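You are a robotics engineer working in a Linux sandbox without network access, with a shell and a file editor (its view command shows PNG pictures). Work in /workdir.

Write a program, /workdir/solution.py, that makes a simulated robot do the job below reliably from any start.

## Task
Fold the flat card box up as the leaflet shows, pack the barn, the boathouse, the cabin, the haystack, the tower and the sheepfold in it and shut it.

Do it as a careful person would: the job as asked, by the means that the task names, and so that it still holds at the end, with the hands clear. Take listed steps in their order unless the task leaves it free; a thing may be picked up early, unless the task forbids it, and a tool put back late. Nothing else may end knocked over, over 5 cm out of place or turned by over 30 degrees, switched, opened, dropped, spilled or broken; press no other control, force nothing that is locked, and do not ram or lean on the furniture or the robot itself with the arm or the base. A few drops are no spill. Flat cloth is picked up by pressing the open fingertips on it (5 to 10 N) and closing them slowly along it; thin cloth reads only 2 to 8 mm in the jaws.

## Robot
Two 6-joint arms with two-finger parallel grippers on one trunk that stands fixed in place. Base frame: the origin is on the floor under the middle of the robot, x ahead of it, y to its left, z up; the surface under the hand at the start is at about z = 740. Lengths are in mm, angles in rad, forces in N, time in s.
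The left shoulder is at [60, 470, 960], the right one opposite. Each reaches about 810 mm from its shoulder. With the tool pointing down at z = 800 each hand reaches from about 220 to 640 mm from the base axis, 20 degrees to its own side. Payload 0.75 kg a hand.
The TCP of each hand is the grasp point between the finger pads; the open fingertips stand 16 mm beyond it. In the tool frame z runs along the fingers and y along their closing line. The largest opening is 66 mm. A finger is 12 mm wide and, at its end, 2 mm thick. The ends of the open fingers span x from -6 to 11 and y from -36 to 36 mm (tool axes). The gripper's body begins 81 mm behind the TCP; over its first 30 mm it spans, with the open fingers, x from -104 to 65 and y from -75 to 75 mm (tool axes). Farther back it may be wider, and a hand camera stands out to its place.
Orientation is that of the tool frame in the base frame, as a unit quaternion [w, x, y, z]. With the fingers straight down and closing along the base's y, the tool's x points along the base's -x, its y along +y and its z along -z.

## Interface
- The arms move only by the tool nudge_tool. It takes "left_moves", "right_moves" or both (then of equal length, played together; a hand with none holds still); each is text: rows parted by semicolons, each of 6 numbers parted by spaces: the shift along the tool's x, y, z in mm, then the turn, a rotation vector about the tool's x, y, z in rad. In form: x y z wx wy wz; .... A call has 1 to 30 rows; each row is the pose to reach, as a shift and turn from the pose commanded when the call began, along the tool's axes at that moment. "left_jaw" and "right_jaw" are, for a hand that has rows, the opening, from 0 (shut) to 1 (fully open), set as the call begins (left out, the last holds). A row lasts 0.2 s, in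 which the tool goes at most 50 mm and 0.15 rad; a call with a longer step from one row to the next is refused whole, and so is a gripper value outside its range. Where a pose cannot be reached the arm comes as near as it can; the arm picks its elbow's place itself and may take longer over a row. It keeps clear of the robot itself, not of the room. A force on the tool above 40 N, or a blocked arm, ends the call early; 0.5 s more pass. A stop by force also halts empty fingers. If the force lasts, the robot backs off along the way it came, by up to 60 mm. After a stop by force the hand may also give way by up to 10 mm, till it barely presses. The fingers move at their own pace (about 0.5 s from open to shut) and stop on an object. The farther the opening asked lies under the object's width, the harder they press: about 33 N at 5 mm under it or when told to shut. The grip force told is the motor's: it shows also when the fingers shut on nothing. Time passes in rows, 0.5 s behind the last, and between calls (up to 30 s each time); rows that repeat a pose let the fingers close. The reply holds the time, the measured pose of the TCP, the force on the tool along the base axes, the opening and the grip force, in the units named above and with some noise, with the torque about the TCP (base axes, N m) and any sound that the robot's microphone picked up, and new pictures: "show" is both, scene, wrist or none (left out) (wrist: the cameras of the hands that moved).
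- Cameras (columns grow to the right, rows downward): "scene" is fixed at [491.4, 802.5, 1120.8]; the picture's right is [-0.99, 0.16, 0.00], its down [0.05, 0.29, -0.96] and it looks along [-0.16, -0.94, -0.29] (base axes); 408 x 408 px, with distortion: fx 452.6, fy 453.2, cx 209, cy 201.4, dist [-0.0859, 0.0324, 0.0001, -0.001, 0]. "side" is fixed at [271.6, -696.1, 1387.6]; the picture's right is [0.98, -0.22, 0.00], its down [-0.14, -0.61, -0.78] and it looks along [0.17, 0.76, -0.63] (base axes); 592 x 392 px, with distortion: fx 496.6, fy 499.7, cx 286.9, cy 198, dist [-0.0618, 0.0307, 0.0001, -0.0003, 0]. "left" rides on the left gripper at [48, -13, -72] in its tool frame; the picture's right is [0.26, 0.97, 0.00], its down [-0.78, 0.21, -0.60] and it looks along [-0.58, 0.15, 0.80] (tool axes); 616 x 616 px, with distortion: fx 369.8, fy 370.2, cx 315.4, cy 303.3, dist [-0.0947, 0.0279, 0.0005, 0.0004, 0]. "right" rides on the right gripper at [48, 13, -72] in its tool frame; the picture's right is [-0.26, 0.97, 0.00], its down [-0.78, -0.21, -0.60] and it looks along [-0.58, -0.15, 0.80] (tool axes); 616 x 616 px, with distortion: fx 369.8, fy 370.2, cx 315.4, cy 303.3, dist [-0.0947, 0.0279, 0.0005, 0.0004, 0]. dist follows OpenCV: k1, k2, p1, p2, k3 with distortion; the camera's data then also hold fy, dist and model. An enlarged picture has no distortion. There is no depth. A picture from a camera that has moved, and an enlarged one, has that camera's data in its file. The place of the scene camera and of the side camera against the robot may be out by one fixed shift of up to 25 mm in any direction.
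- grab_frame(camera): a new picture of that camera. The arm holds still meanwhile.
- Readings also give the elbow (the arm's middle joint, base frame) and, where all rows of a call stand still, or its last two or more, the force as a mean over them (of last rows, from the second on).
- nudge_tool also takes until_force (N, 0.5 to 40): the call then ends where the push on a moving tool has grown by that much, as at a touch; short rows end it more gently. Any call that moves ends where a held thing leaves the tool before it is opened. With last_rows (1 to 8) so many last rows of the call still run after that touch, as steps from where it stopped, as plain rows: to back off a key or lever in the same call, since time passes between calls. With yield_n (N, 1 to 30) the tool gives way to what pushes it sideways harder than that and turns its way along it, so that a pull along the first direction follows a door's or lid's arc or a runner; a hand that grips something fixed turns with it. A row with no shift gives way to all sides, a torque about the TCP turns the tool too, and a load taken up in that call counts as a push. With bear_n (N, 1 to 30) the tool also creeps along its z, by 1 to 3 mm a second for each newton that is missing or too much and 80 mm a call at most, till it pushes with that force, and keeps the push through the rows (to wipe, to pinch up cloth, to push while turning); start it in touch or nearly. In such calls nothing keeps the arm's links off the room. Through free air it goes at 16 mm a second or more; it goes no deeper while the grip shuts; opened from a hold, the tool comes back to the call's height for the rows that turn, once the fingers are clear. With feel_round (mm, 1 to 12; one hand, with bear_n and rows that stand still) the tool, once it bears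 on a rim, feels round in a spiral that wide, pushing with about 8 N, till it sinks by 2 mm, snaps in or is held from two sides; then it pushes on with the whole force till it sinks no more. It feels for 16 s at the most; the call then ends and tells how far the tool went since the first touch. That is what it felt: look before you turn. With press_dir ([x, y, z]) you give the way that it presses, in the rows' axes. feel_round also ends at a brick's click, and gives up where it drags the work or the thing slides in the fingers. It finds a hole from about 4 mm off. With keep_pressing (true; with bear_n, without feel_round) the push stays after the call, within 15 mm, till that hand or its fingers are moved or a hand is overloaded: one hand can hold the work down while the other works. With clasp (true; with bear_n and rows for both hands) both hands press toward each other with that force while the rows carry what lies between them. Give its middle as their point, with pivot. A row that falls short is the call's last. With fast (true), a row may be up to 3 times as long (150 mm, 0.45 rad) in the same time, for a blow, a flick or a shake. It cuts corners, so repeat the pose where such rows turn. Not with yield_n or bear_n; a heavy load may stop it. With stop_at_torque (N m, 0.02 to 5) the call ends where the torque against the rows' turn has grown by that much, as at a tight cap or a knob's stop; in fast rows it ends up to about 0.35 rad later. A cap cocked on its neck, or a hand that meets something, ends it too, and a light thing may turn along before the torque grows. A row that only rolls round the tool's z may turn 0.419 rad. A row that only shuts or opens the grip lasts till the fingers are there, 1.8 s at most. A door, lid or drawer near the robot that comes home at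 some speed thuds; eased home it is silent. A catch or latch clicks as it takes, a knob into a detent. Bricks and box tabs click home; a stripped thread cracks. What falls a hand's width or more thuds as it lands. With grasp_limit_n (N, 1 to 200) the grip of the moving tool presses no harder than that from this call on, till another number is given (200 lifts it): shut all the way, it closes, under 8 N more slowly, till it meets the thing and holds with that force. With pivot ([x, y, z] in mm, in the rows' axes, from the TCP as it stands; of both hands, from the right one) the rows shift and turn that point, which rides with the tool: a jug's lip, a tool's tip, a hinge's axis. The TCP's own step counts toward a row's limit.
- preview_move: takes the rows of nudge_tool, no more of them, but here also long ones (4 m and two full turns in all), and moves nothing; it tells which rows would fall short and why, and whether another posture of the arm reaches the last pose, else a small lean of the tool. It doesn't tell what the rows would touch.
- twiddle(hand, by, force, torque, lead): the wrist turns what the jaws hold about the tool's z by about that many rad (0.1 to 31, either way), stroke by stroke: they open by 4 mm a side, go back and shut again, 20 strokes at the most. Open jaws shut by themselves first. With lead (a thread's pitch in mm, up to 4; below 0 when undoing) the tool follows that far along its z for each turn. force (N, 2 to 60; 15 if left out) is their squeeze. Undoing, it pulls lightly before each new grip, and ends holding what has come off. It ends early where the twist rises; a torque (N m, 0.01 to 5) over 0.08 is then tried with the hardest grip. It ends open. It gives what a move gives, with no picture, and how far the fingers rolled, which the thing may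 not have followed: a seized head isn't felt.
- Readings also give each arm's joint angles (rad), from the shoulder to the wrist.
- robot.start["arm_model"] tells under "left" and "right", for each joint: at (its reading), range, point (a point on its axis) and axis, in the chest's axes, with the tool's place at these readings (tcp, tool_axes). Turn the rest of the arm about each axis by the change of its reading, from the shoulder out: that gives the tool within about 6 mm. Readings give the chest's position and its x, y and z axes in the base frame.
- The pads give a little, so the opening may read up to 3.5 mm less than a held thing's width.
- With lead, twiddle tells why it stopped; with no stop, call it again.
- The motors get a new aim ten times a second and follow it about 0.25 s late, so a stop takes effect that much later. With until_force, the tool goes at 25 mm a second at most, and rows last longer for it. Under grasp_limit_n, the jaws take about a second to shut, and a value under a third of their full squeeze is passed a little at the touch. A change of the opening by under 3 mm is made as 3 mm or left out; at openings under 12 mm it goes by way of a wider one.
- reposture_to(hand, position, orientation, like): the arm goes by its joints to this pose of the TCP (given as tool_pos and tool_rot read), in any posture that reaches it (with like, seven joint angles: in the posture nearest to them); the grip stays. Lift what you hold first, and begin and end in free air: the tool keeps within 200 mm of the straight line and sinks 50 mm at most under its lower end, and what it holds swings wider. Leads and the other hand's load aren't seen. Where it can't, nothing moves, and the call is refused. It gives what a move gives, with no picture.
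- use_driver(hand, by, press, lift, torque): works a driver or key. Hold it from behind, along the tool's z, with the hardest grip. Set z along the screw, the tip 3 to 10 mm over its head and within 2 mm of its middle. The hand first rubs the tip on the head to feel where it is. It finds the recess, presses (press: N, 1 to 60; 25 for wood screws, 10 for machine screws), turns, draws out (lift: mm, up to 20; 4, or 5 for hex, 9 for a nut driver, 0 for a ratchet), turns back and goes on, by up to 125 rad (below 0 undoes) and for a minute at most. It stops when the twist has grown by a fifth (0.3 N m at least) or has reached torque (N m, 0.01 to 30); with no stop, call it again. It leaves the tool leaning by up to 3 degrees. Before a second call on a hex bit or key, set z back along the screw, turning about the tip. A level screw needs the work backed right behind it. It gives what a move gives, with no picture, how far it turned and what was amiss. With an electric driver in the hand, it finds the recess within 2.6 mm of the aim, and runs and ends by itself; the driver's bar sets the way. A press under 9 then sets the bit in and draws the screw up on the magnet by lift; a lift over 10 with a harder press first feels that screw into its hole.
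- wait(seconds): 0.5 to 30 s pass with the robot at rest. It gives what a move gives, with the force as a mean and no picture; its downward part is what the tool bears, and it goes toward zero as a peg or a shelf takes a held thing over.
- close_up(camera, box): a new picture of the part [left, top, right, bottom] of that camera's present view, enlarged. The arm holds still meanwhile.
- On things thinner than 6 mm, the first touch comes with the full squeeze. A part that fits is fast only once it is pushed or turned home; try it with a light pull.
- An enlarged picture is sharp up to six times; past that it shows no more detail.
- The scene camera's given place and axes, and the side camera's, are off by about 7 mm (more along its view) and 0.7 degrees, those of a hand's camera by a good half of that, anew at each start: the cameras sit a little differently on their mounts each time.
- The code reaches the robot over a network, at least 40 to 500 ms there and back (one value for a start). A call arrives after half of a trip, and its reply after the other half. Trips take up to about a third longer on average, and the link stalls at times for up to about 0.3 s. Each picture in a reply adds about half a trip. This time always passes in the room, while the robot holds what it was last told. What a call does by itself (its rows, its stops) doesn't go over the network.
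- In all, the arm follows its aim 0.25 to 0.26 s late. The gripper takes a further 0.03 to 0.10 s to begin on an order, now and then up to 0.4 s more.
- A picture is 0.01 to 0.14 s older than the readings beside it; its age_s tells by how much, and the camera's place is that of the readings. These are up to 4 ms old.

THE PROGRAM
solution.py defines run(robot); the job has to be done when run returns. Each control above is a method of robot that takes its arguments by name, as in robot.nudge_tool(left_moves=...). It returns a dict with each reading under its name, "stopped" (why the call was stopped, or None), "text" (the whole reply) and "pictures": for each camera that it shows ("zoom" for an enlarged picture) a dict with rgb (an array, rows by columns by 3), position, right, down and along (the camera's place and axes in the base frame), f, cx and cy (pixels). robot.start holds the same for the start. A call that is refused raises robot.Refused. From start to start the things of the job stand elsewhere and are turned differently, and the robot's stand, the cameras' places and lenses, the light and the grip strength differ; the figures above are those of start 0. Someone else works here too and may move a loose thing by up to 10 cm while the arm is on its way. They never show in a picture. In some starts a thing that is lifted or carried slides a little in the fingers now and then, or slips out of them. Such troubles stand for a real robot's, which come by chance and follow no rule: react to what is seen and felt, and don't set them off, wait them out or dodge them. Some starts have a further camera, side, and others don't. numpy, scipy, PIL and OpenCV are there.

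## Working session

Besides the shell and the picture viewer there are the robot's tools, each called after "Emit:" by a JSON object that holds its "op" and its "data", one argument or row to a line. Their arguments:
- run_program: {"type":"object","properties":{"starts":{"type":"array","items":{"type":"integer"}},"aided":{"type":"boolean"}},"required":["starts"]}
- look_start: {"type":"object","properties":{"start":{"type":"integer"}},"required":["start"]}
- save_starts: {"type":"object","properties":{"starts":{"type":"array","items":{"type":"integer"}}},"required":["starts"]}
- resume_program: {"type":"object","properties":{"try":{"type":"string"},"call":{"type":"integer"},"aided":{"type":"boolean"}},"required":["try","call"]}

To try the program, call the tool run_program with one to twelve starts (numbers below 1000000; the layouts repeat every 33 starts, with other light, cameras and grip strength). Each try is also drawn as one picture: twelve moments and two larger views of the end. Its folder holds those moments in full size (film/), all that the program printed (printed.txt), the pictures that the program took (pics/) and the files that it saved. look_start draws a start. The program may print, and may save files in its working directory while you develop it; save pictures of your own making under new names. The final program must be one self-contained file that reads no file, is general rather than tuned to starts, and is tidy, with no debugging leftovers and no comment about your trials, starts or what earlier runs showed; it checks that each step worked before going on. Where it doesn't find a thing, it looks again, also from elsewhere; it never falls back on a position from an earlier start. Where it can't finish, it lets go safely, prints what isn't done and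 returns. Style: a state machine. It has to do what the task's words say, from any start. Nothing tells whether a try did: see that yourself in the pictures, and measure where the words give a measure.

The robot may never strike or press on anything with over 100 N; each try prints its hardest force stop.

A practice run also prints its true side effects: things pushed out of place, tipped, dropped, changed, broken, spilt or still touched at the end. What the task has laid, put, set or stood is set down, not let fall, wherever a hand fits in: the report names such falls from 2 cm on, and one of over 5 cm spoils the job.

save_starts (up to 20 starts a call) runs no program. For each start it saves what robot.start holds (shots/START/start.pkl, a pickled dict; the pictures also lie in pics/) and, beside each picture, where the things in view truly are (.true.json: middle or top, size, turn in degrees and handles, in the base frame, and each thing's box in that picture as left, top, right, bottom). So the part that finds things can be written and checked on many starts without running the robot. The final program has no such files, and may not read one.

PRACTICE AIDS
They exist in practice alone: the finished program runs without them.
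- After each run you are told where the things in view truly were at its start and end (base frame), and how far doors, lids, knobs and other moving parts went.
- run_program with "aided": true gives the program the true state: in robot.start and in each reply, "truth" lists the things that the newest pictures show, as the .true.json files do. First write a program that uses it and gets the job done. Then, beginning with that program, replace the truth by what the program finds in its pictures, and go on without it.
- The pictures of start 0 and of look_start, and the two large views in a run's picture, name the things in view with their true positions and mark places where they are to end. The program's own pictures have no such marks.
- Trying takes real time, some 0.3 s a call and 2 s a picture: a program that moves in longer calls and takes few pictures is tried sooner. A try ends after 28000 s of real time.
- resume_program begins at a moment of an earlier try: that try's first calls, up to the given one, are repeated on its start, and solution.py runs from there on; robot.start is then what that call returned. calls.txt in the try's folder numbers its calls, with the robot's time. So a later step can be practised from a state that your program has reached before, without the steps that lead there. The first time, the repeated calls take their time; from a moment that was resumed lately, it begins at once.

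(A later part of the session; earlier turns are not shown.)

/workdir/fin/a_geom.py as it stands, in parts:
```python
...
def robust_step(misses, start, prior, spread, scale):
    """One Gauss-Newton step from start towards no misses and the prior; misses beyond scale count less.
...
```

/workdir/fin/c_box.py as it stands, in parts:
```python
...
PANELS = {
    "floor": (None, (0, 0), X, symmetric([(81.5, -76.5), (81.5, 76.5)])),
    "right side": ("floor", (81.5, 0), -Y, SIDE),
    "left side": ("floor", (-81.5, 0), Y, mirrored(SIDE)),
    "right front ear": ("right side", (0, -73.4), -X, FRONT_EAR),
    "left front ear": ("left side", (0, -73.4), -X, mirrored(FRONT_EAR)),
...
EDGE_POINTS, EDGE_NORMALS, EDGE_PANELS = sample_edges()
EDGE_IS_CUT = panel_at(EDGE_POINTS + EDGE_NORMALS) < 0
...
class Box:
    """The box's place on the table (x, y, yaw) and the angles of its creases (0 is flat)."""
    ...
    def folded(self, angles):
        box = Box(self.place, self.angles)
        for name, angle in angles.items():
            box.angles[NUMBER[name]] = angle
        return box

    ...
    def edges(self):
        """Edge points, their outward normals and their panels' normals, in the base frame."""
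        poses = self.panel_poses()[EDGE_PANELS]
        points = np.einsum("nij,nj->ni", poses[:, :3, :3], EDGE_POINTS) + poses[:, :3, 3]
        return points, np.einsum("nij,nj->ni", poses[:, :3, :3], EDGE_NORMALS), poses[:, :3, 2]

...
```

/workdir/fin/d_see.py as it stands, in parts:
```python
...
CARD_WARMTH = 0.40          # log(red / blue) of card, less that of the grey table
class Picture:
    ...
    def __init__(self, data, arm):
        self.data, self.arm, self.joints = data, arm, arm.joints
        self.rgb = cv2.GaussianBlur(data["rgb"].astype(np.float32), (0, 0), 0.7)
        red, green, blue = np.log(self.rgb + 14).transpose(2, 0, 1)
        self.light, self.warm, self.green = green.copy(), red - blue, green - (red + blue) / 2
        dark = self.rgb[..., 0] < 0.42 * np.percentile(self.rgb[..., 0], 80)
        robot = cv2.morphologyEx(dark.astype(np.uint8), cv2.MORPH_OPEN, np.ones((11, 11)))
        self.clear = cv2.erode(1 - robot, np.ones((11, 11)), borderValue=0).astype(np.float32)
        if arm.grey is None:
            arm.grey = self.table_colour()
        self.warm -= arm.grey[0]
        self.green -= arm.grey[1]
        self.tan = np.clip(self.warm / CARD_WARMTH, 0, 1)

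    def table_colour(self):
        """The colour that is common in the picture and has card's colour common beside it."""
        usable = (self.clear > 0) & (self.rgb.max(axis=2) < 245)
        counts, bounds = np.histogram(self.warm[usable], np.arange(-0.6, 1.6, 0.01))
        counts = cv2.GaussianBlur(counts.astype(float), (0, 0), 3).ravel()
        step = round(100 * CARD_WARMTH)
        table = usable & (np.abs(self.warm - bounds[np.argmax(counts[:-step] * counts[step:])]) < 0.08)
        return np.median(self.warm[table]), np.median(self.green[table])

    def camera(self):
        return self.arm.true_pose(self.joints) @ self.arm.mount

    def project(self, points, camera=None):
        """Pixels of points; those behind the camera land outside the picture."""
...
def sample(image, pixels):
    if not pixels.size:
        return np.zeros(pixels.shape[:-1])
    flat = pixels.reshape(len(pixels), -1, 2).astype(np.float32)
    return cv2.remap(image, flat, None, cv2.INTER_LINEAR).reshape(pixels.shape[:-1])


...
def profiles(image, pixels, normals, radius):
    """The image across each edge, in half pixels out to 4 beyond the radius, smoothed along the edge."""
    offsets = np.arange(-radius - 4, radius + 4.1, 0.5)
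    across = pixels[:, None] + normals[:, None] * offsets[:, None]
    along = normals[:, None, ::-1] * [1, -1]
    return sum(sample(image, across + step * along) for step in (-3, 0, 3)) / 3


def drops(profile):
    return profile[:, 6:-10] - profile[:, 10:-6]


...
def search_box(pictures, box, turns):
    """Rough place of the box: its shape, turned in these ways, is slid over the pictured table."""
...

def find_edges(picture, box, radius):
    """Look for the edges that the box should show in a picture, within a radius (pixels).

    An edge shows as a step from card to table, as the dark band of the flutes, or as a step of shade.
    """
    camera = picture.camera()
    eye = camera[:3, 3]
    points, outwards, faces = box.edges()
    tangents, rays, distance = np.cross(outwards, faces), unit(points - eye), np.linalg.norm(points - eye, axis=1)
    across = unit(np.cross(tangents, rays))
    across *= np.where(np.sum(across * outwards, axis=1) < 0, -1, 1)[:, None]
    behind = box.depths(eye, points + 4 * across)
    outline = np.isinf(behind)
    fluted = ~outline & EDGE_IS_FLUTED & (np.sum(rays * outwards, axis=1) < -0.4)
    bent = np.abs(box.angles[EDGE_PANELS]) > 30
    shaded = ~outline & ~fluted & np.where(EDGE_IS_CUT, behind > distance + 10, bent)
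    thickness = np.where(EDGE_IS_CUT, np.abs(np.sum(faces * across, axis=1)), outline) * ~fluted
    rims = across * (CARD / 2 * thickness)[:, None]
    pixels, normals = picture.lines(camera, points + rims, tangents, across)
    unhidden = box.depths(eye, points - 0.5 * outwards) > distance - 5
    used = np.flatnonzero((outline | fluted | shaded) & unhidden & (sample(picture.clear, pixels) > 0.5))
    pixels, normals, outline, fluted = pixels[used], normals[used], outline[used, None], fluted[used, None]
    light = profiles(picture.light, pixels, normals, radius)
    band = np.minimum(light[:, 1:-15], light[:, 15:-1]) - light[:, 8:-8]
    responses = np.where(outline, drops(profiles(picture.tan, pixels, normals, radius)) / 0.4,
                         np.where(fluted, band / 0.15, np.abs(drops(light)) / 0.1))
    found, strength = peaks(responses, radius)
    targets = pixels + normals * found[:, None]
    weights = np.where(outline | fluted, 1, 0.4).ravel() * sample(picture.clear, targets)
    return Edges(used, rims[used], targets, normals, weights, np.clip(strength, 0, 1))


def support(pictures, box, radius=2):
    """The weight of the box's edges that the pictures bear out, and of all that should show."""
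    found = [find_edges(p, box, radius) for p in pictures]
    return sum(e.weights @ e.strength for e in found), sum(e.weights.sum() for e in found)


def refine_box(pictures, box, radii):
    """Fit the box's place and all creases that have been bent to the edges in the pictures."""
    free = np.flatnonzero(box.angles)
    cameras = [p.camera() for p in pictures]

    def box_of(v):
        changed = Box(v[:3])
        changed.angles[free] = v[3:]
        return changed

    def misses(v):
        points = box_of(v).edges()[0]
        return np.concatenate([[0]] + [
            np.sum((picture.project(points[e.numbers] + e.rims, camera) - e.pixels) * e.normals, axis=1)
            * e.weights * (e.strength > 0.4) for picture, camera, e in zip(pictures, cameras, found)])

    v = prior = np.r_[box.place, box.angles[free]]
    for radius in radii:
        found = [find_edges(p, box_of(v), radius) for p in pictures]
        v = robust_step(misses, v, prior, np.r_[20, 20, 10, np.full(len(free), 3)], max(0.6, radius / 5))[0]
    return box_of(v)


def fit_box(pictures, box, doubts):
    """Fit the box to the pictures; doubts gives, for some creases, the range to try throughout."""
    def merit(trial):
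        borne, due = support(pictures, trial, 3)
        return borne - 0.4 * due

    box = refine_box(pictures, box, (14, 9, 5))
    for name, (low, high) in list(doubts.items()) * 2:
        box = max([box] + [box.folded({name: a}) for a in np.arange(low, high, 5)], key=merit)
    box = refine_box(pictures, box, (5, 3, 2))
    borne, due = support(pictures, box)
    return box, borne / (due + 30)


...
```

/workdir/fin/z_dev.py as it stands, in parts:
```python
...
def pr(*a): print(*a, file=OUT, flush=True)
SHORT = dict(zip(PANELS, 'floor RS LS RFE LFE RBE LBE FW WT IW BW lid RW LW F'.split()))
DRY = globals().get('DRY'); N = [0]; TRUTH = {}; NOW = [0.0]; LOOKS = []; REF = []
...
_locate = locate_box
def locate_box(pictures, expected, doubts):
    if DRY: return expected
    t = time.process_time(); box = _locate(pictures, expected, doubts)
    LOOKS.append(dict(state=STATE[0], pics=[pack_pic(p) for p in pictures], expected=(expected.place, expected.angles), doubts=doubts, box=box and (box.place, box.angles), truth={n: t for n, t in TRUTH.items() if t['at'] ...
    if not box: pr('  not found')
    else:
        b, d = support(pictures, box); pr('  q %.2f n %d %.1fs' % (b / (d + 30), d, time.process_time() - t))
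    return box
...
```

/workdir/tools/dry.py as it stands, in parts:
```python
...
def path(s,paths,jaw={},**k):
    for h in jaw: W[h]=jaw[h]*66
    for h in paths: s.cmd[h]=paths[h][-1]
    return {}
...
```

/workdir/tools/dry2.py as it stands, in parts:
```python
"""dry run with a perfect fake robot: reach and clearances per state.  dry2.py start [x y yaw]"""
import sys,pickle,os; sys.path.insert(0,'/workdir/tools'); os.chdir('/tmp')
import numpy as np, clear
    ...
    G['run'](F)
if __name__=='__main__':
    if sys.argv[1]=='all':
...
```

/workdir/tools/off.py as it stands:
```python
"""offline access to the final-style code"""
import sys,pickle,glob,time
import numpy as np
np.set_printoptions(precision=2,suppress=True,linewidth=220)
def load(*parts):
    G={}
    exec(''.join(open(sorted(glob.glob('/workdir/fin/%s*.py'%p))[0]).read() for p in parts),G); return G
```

View /workdir/v/a.png

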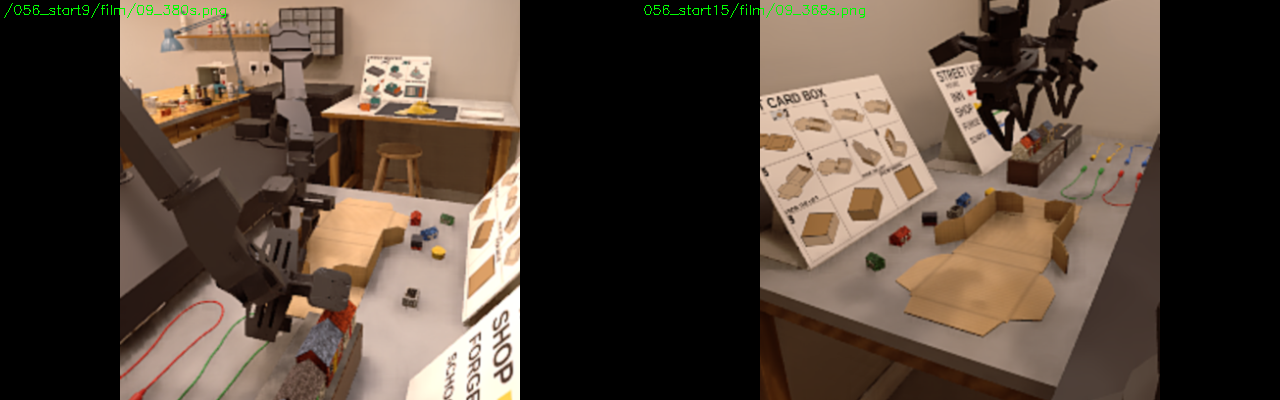

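```bash
cd /workdir
cat > tools/looks.py <<'E'
"""replay the looks of runs offline"""
import sys,pickle,glob; sys.path.insert(0,'/workdir/tools')
from off import *
import cv2
G=load('a_','b_','c_','d_'); Box=G['Box']; PANELS=G['PANELS']
SHORT=dict(zip(PANELS,'floor RS LS RFE LFE RBE LBE FW WT IW BW lid RW LW F'.split()))
def read(run):
    D=pickle.load(open('/workdir/runs/%s/looks.pkl'%run,'rb')); arms={}
    for h,d in D['arms'].items(): arms[h]=a=G['Arm'].__new__(G['Arm']); a.__dict__.update(d)
    return D,arms
def pic(p,arms):
    a=arms[p['hand']]; a.joints=p['joints']; return G['Picture'](dict(p['data'],rgb=cv2.imdecode(p['data']['rgb'],1)),a)
def pics(L,arms): return [pic(p,arms) for p in L['pics']]
def text(b,T):
    out=[]
    for n,a in zip(PANELS,b.angles):
        t=T.get(n,{}).get('now')
        if t is not None and abs(t-a)>2.5: out.append('%s %.0f/%.0f'%(SHORT[n],a,t))
    return ' '.join(out)
def draw(p,b,r=3):
    im=cv2.resize(p.data['rgb'][...,::-1].copy(),None,fx=2,fy=2,interpolation=cv2.INTER_CUBIC)
    if b is not None:
        e=G['find_edges'](p,b,r); P=p.project(b.edges()[0][e.numbers]+e.rims)
        for q,s,w in zip(P,e.strength,e.weights): cv2.circle(im,(int(2*q[0]+0.5),int(2*q[1]+0.5)),1,(0,255,0) if s>0.4 else (0,0,255),-1)
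    return im
def crop(p,b,im,m=30):
    P=2*p.project(b.edges()[0]); lo=np.maximum(P.min(0)-m,0).astype(int); hi=np.minimum(P.max(0)+m,im.shape[1::-1]).astype(int); return im[lo[1]:hi[1],lo[0]:hi[0]]
def sheet(ims,out,h=520):
    cv2.imwrite(out,np.hstack([cv2.resize(i,(int(i.shape[1]*h/i.shape[0]),h),interpolation=cv2.INTER_AREA) for i in ims]))
if __name__=='__main__':
    D,arms=read(sys.argv[1]); ims=[]
    if len(sys.argv)==2: print([(i,L['state']) for i,L in enumerate(D['looks'])])
    for i in sys.argv[2:]:
        L=D['looks'][int(i)]; P=pics(L,arms); b=Box(*(L['box'] or L['expected'])); print(L['state'],text(b,L['truth']))
        ims+=[crop(p,b,draw(p,b)) for p in P]
    if ims: sheet(ims,'/workdir/v/a.png')
E
python3 tools/looks.py 056_start11; python3 tools/looks.py 056_start11 9 11
```

```text
[(0, 'left_side'), (1, 'left_side'), (2, 'right_side'), (3, 'right_side'), (4, 'front_ears'), (5, 'front_ears'), (6, 'front_ears'), (7, 'front_wall'), (8, 'roll_over'), (9, 'back_ears'), (10, 'back_ears'), (11, 'back_ears'), (12, 'back_ears')]
back_ears RFE 82/90 LFE 99/90 RBE 77/91 IW 90/87
back_ears RFE 82/90 LFE 101/90 RBE 116/103 IW 90/87
```

View /workdir/v/a.png

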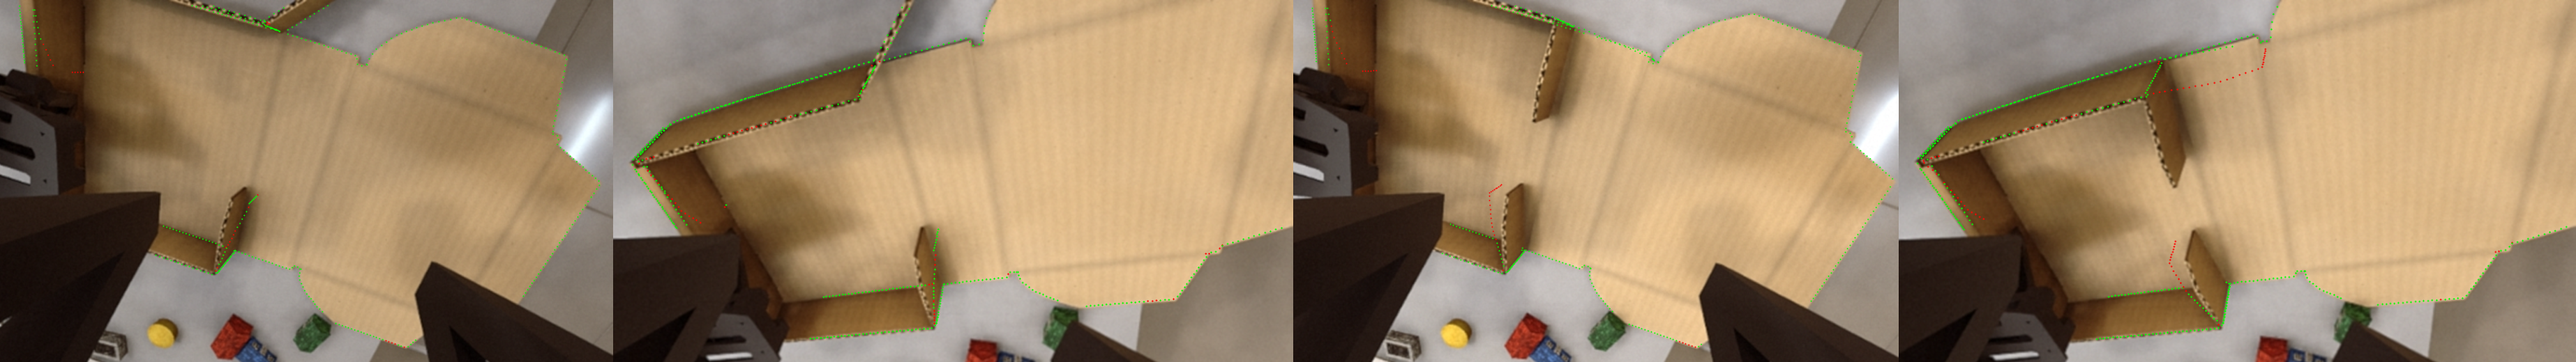

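```bash
cd /workdir; cat > /tmp/t.py <<'E'
import sys; sys.path.insert(0,'/workdir/tools')
from looks import *
ims=[]
for run,i in (('056_start11',7),('056_start0',8)):
    D,arms=read(run); L=D['looks'][i]; P=pics(L,arms); b=Box(*L['box']); print(L['state'],text(b,L['truth']))
    t=b.folded({n:x['now'] for n,x in L['truth'].items() if 'now' in x})
    print(G['support'](P,b),G['support'](P,t))
    for x in (b,t): ims.append(draw(P[1],x)[:760,150:900])
sheet(ims,'/workdir/v/a.png',500)
E
python3 /tmp/t.py
```

```text
front_wall RFE 82/86 FW 35/50 WT 54/30
(np.float64(698.8890974040376), np.float64(853.82109375)) (np.float64(644.1950392449739), np.float64(764.8511718750001))
roll_over FW 102/49 WT 81/57 IW 81/54
(np.float64(566.5622774137184), np.float64(916.71875)) (np.float64(841.3900337398052), np.float64(977.00625))
```

View /workdir/v/a.png

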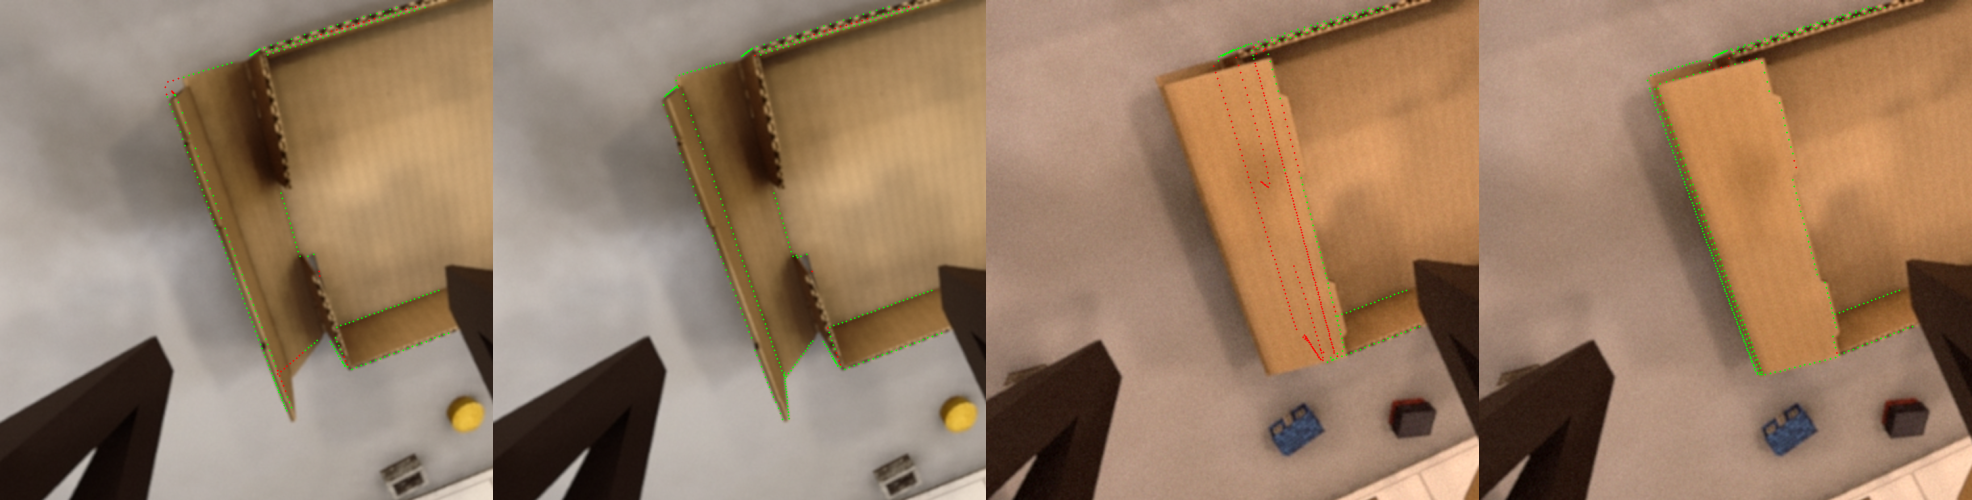

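```bash
cd /workdir; cat > tools/evl.py <<'E'
"""score the tracker on recorded looks: evl.py runglob [state]"""
import sys; sys.path.insert(0,'/workdir/tools')
from looks import *
import os
from multiprocessing import Pool
def one(run):
    D,arms=read(run); out=[]; known={}
    for i,L in enumerate(D['looks']):
        if len(sys.argv)>2 and L['state'] not in sys.argv[2:]: continue
        P=pics(L,arms); T=L['truth']; E=L['expected']; E=[Box(*e) for e in E] if isinstance(E,list) else [Box(*E)]; doubts=L['doubts']
        if not isinstance(L['expected'],list):
            tr={n:x['now'] for n,x in T.items() if 'now' in x and E[0][n] and n not in doubts and L['state'] not in('roll_over','shut')}
            E=[E[0].folded(tr)]
            if L['state']=='front_wall': E=[E[0].folded({'front wall':50,'wall top':30,'inner wall':2}),E[0].folded(dict.fromkeys(['front wall','wall top','inner wall'],.1))]; doubts={}
            if L['state']=='roll_over': E=[E[0],E[0].folded({'front wall':47,'wall top':57,'inner wall':54})]
        t=time.time(); b=G['locate_box'](P,E,doubts); t=time.time()-t
        if b is None: out.append('%s %d %s NONE'%(run,i,L['state'])); continue
        s,d=G['support'](P,b); x=text(b,T); extra=' '.join('%s=%.0f'%(SHORT[n],b[n]) for n in doubts if n not in T and 'back ear' in n and b[n]>-30)
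        if x or extra or s/(d+30)<0.75: out.append('%s %d %s q%.2f %.1fs %s %s'%(run[-7:],i,L['state'],s/(d+30),t,x,extra))
    return out
if __name__=='__main__':
    cv2.setNumThreads(1)
    for o in Pool(2).map(one,[os.path.basename(r) for r in sorted(glob.glob('/workdir/runs/'+sys.argv[1])) if os.path.exists(r+'/looks.pkl')]): print('\n'.join(o))
E
python3 - <<'E'
p='fin/d_see.py'; s=open(p).read()
a=s.index('        dark = self.rgb[..., 0] <'); b=s.index('    def camera(self):')
s=s[:a]+'''        dark = self.rgb[..., 0] < 0.42 * np.percentile(self.rgb[..., 0], 80)
        if arm.grey is None:
            arm.grey = self.table_colour(~dark & (self.rgb.max(axis=2) < 245))
        self.warm -= arm.grey[0]
        self.green -= arm.grey[1]
        self.tan = np.clip(self.warm / CARD_WARMTH, 0, 1)
        black = dark & (cv2.blur(self.warm, (5, 5)) < 0.8 * CARD_WARMTH)
        robot = cv2.morphologyEx(black.astype(np.uint8), cv2.MORPH_OPEN, np.ones((11, 11)))
        self.clear = cv2.erode(1 - robot, np.ones((11, 11)), borderValue=0).astype(np.float32)

    def table_colour(self, usable):
        """The colour that is common in the picture and has card's colour common beside it."""
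        counts, bounds = np.histogram(self.warm[usable], np.arange(-0.6, 1.6, 0.01))
        counts = cv2.GaussianBlur(counts.astype(float), (0, 0), 3).ravel()
        step = round(100 * CARD_WARMTH)
        table = usable & (np.abs(self.warm - bounds[np.argmax(counts[:-step] * counts[step:])]) < 0.08)
        return np.median(self.warm[table]), np.median(self.green[table])

'''+s[b:]
s=s.replace('''    bent = np.abs(box.angles[EDGE_PANELS]) > 30
    shaded = ~outline & ~fluted & np.where(EDGE_IS_CUT, behind > distance + 10, bent)
''','''    bent = np.abs(box.angles[EDGE_PANELS]) > 30
    shaded = ~outline & ~fluted & (bent | EDGE_IS_CUT & (behind > distance + 10))
''')
s=s.replace('''    responses = np.where(outline, drops(profiles(picture.tan, pixels, normals, radius)) / 0.4,
                         np.where(fluted, band / 0.15, np.abs(drops(light)) / 0.1))
''','''    shade = np.abs(drops(light)) / 0.1
    responses = np.where(outline, drops(profiles(picture.tan, pixels, normals, radius)) / 0.4,
                         np.where(fluted, np.maximum(band / 0.15, np.minimum(0.5 * shade, 0.9)), shade))
''')
s=s.replace('''    weights = np.where(outline | fluted, 1, 0.4).ravel() * sample(picture.clear, targets)
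''','''    crowd = cKDTree(pixels).query_ball_point(pixels, 2.2, return_length=True)
    weights = np.where(outline | fluted, 1, 0.5).ravel() * sample(picture.clear, targets) / crowd
''')
a=s.index('def fit_box(');
s=s[:a]+'''def fit_box(pictures, guesses, doubts):
    """Fit the best of some guesses to the pictures; doubts gives, for some creases, a range to try throughout."""
    def merit(trial):
        borne, due = support(pictures, trial, 3)
        return borne - 0.5 * due

    box = max((refine_box(pictures, guess, (14, 9, 5)) for guess in guesses), key=merit)
    for name, (low, high) in list(doubts.items()) * min(len(doubts), 2):
        box = max([box] + [box.folded({name: a}) for a in np.arange(low, high, 5)], key=merit)
    box = refine_box(pictures, box, (5, 3, 2))
    borne, due = support(pictures, box)
    return box, borne / (due + 30)


def locate_box(pictures, guesses, doubts):
    """The box as the pictures show it, wherever on the table it now is; None if they don't."""
    box, quality = fit_box(pictures, guesses, doubts)
    if quality < 0.65:
        moved = search_box(pictures, guesses[0], np.arange(-48, 49, 4))
        moved = search_box(pictures, moved, np.arange(-6, 7, 2))
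        there = fit_box(pictures, [Box(moved.place, guess.angles) for guess in guesses], doubts)
        box, quality = max((box, quality), there, key=lambda fit: fit[1])
    return box if quality > 0.5 else None
'''
open(p,'w').write(s)
E
export OMP_NUM_THREADS=1; time python3 tools/evl.py '056_*'
```

```text
_start0 0 left_side q0.70 0.2s  
_start0 6 front_ears q0.72 0.9s  
_start0 7 front_wall q0.70 0.3s FW 37/50 WT 46/30 IW 8/2 
_start0 8 roll_over q0.76 0.3s LFE 92/88 
_start0 9 roll_over q0.78 0.3s RFE 90/88 LFE 91/88 
_start0 10 roll_over q0.77 0.3s LFE 95/88 
_start0 11 roll_over q0.77 0.3s RFE 90/88 LFE 90/88 
start11 0 left_side q0.74 0.2s  
start11 6 front_ears q0.70 0.9s  
start11 7 front_wall q0.70 0.3s FW 36/50 WT 43/30 IW 13/2 
start11 8 roll_over q0.74 0.3s RFE 83/90 LFE 85/90 
start11 9 back_ears q0.74 1.0s LFE 81/90 
start11 10 back_ears q0.75 0.9s LFE 81/90 
start11 11 back_ears q0.74 0.8s LFE 81/90 LBE=95
start11 12 back_ears q0.75 0.8s LFE 81/90 LBE=95
start15 0 left_side q0.73 0.1s  
start15 3 right_side q0.75 2.0s  
start15 4 front_ears q0.74 0.2s  
start15 6 front_ears q0.73 0.8s  
start15 7 front_wall q0.72 0.3s  
start15 8 front_wall q0.74 0.3s  
start15 9 front_wall q0.73 0.3s  
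start15 10 front_wall q0.73 0.3s  
start19 6 front_wall q0.75 0.3s FW 38/50 WT 43/30 IW 10/2 
start19 7 roll_over q0.82 0.3s RFE 87/90 LFE 84/90 WT 90/93 IW 89/86 
start19 8 back_ears q0.83 0.8s LFE 82/90 
start19 9 back_ears q0.83 0.8s LFE 82/90 LBE=93
start19 10 back_wall q0.78 0.5s LFE 83/90 
start19 11 wings q0.78 0.7s LFE 82/90 
start19 12 wings q0.81 0.8s LFE 82/90 F 0/-3 
start19 13 flap q0.82 0.6s LFE 82/90 
start19 14 flap q0.84 0.2s RFE 84/90 LFE 84/90 
056_start19 15 shut NONE
start22 0 left_side q0.72 0.1s  
_start9 0 left_side q0.72 0.1s  
_start9 1 left_side q0.73 0.1s  
_start9 2 left_side q0.75 1.7s  
_start9 7 front_ears q0.72 0.7s  
_start9 8 front_wall q0.73 0.3s  
_start9 9 front_wall q0.71 0.3s  
_start9 10 front_wall q0.74 0.3s  
_start9 11 front_wall q0.73 0.3s  
real	0m23.999s
user	0m46.190s
sys	0m0.436s
```

```bash
cd /workdir; cat > /tmp/t.py <<'E'
import sys; sys.path.insert(0,'/workdir/tools')
from looks import *
D,arms=read('056_start11'); L=D['looks'][7]; P=pics(L,arms); b=Box(*L['box'])
t=b.folded({n:x['now'] for n,x in L['truth'].items() if 'now' in x})
for radii in ((14,9,5),(9,5),(5,3,2),(3,2)):
    r=G['refine_box'](P,t,radii); print(radii,text(r,L['truth']),r.place,np.array(G['support'](P,r,3)))
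ims=[]
for p in P:
    im=draw(p,t); im[cv2.resize(p.clear,None,fx=2,fy=2)<0.5,0]+=90; ims.append(im)
sheet(ims,'/workdir/v/a.png',900)
E
python3 /tmp/t.py
```

```text
(14, 9, 5) FW 39/50 WT 37/30 IW 14/2 [376.38 -63.96   1.04] [ 833.16 1095.62]
(9, 5)  [376.41 -63.96   1.05] [744.48 970.59]
(5, 3, 2)  [376.58 -64.     1.09] [742.93 977.66]
(3, 2)  [376.6  -64.     1.09] [743.31 978.03]
```

View /workdir/v/a.png

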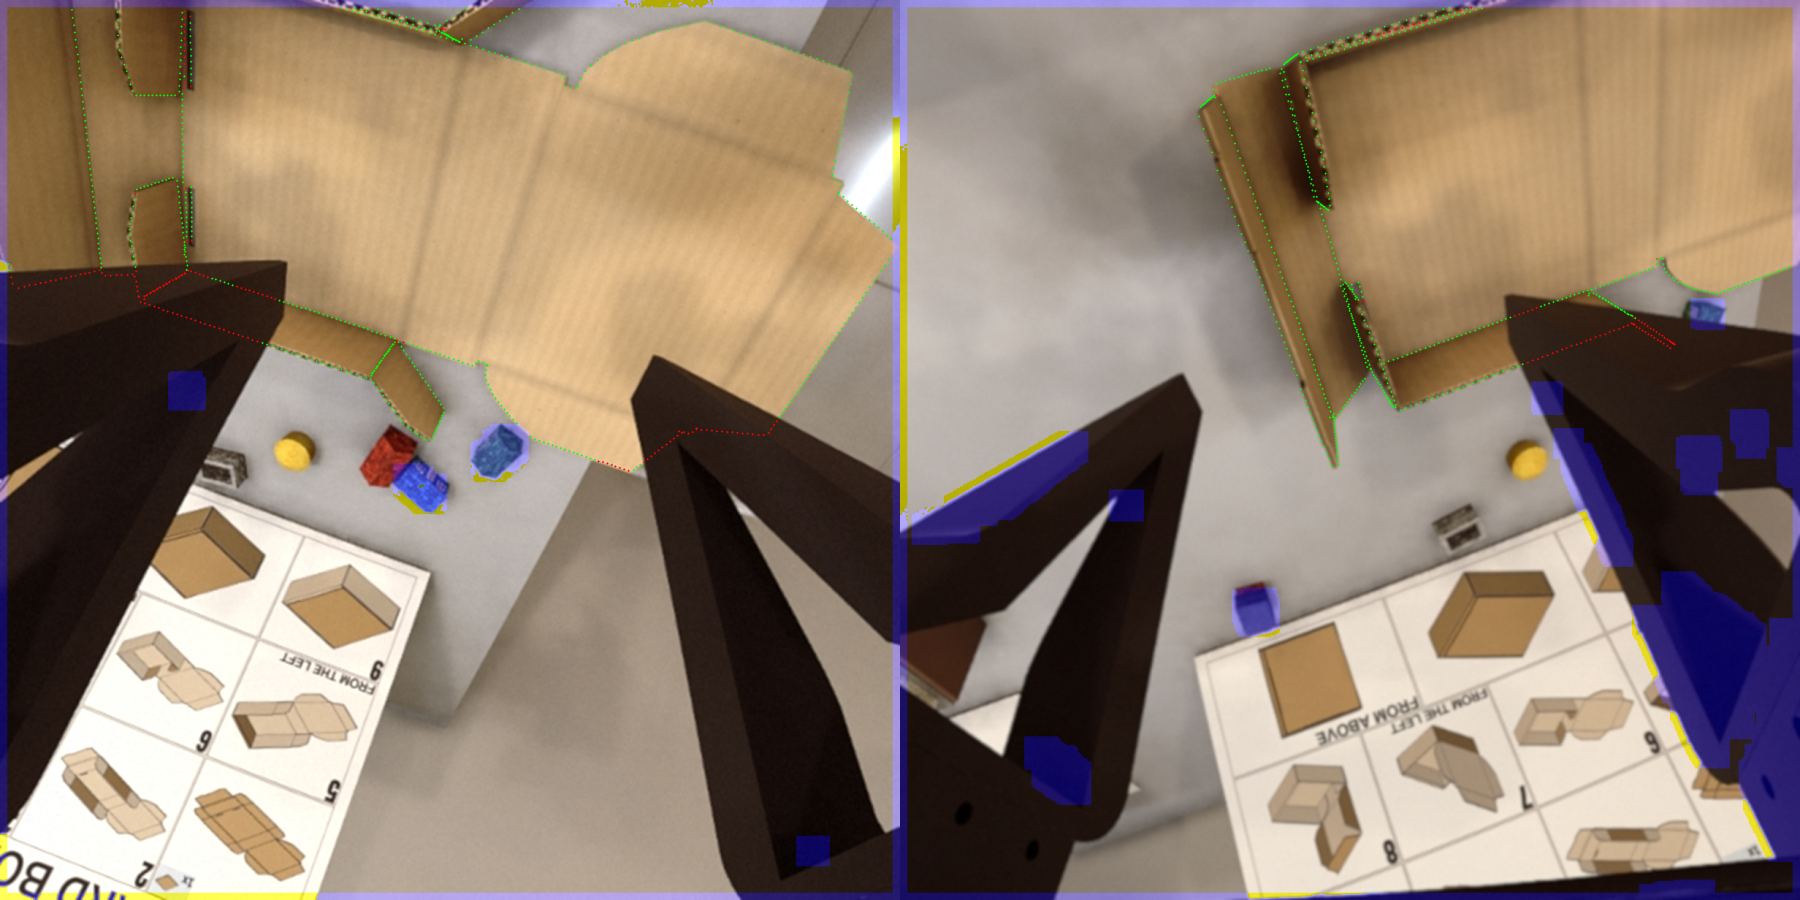

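```bash
cd /workdir; cat > /tmp/t.py <<'E'
import sys; sys.path.insert(0,'/workdir/tools')
from looks import *
for run in (11,9,15,19,0):
    D,arms=read('056_start%d'%run); L=D['looks'][6]
    for p in pics(L,arms):
        dark=p.rgb[...,0]<0.42*np.percentile(p.rgb[...,0],80); o=cv2.morphologyEx(dark.astype(np.uint8),cv2.MORPH_OPEN,np.ones((7,7))); n,lab=cv2.connectedComponents(o)
        border=np.isin(lab,np.setdiff1d(np.r_[lab[0],lab[-1],lab[:,0],lab[:,-1]],[0])); w=cv2.blur(p.warm,(5,5)); b=Box(*L['box']); m=np.zeros(dark.shape,np.uint8); cv2.fillConvexPoly(m,cv2.convexHull(p.project(b.edges()[0]).astype(np.int32)),1)
        oth=(o>0)&~border&(m>0)
        print(run,'finger',np.percentile(w[cv2.erode(border.astype(np.uint8),np.ones((5,5)))>0],[5,50,95,99]),'other',oth.sum(),oth.sum() and np.percentile(w[oth],[5,50,95]))
E
python3 /tmp/t.py
```

```text
11 finger [0.32 0.37 0.49 0.54] other 267 [0.04 0.18 0.3 ]
11 finger [0.27 0.35 0.49 0.67] other 171 [0.61 0.65 0.73]
9 finger [0.31 0.36 0.47 0.51] other 340 [0.31 0.67 0.84]
9 finger [0.28 0.36 0.51 0.55] other 0 0
15 finger [0.15 0.32 0.46 0.52] other 0 0
15 finger [0.23 0.33 0.45 0.53] other 340 [0.53 0.58 0.72]
19 finger [0.28 0.35 0.43 0.46] other 172 [0.28 0.55 0.69]
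19 finger [0.31 0.36 0.46 0.54] other 2962 [0.59 0.72 1.  ]
0 finger [0.25 0.32 0.41 0.45] other 137 [0.32 0.47 0.66]
0 finger [0.25 0.34 0.5  0.54] other 106 [0.54 0.57 0.71]
```

```bash
cd /workdir; python3 - <<'E'
p='fin/d_see.py'; s=open(p).read()
s=s.replace("< 0.8 * CARD_WARMTH)","< 1.45 * CARD_WARMTH)")
s=s.replace('''        v = robust_step(misses, v, prior, np.r_[20, 20, 10, np.full(len(free), 3)], max(0.6, radius / 5))[0]''',
'''        spread = np.r_[20, 20, 10, np.full(len(free), 3 if radius < 9 else 0.1)]
        v = robust_step(misses, v, prior, spread, max(0.6, radius / 5))[0]''')
s=s.replace("guess, (14, 9, 5))","guess, (14, 9, 7, 5))")
open(p,'w').write(s)
E
export OMP_NUM_THREADS=1; time python3 tools/evl.py '056_*'
```

```text
_start0 7 front_wall q0.82 0.3s FW 53/50 WT 26/30 
_start0 8 roll_over q0.84 0.3s LFE 91/88 
_start0 9 roll_over q0.86 0.3s RFE 90/88 LFE 91/88 
_start0 10 roll_over q0.86 0.3s LFE 95/88 
_start0 11 roll_over q0.85 0.3s LFE 91/88 
start11 7 front_wall q0.82 0.3s WT 26/30 
start11 8 roll_over q0.84 0.3s RFE 84/90 LFE 85/90 IW 88/86 
start11 9 back_ears q0.85 0.8s LFE 81/90 
start11 10 back_ears q0.86 0.7s LFE 81/90 
start11 11 back_ears q0.85 0.8s LFE 81/90 LBE=95
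start11 12 back_ears q0.85 0.8s LFE 81/90 LBE=95

start19 6 front_wall q0.87 0.3s WT 26/30 
start19 7 roll_over q0.90 0.4s RFE 86/90 LFE 84/90 WT 91/93 IW 89/86 
start19 8 back_ears q0.90 0.9s LFE 82/90 
start19 9 back_ears q0.89 0.9s LFE 82/90 LBE=93
start19 10 back_wall q0.85 0.6s LFE 83/90 
start19 11 wings q0.85 0.9s LFE 82/90 
start19 12 wings q0.89 0.8s LFE 82/90 F 0/-3 
start19 13 flap q0.89 0.7s LFE 82/90 
start19 14 flap q0.86 0.3s RFE 85/90 LFE 84/90 
start19 15 shut q0.52 1.3s LFE 86/90 IW 96/87 lid 46/55 RW 92/95 F 86/-2 


real	0m22.893s
user	0m44.528s
sys	0m0.236s
```

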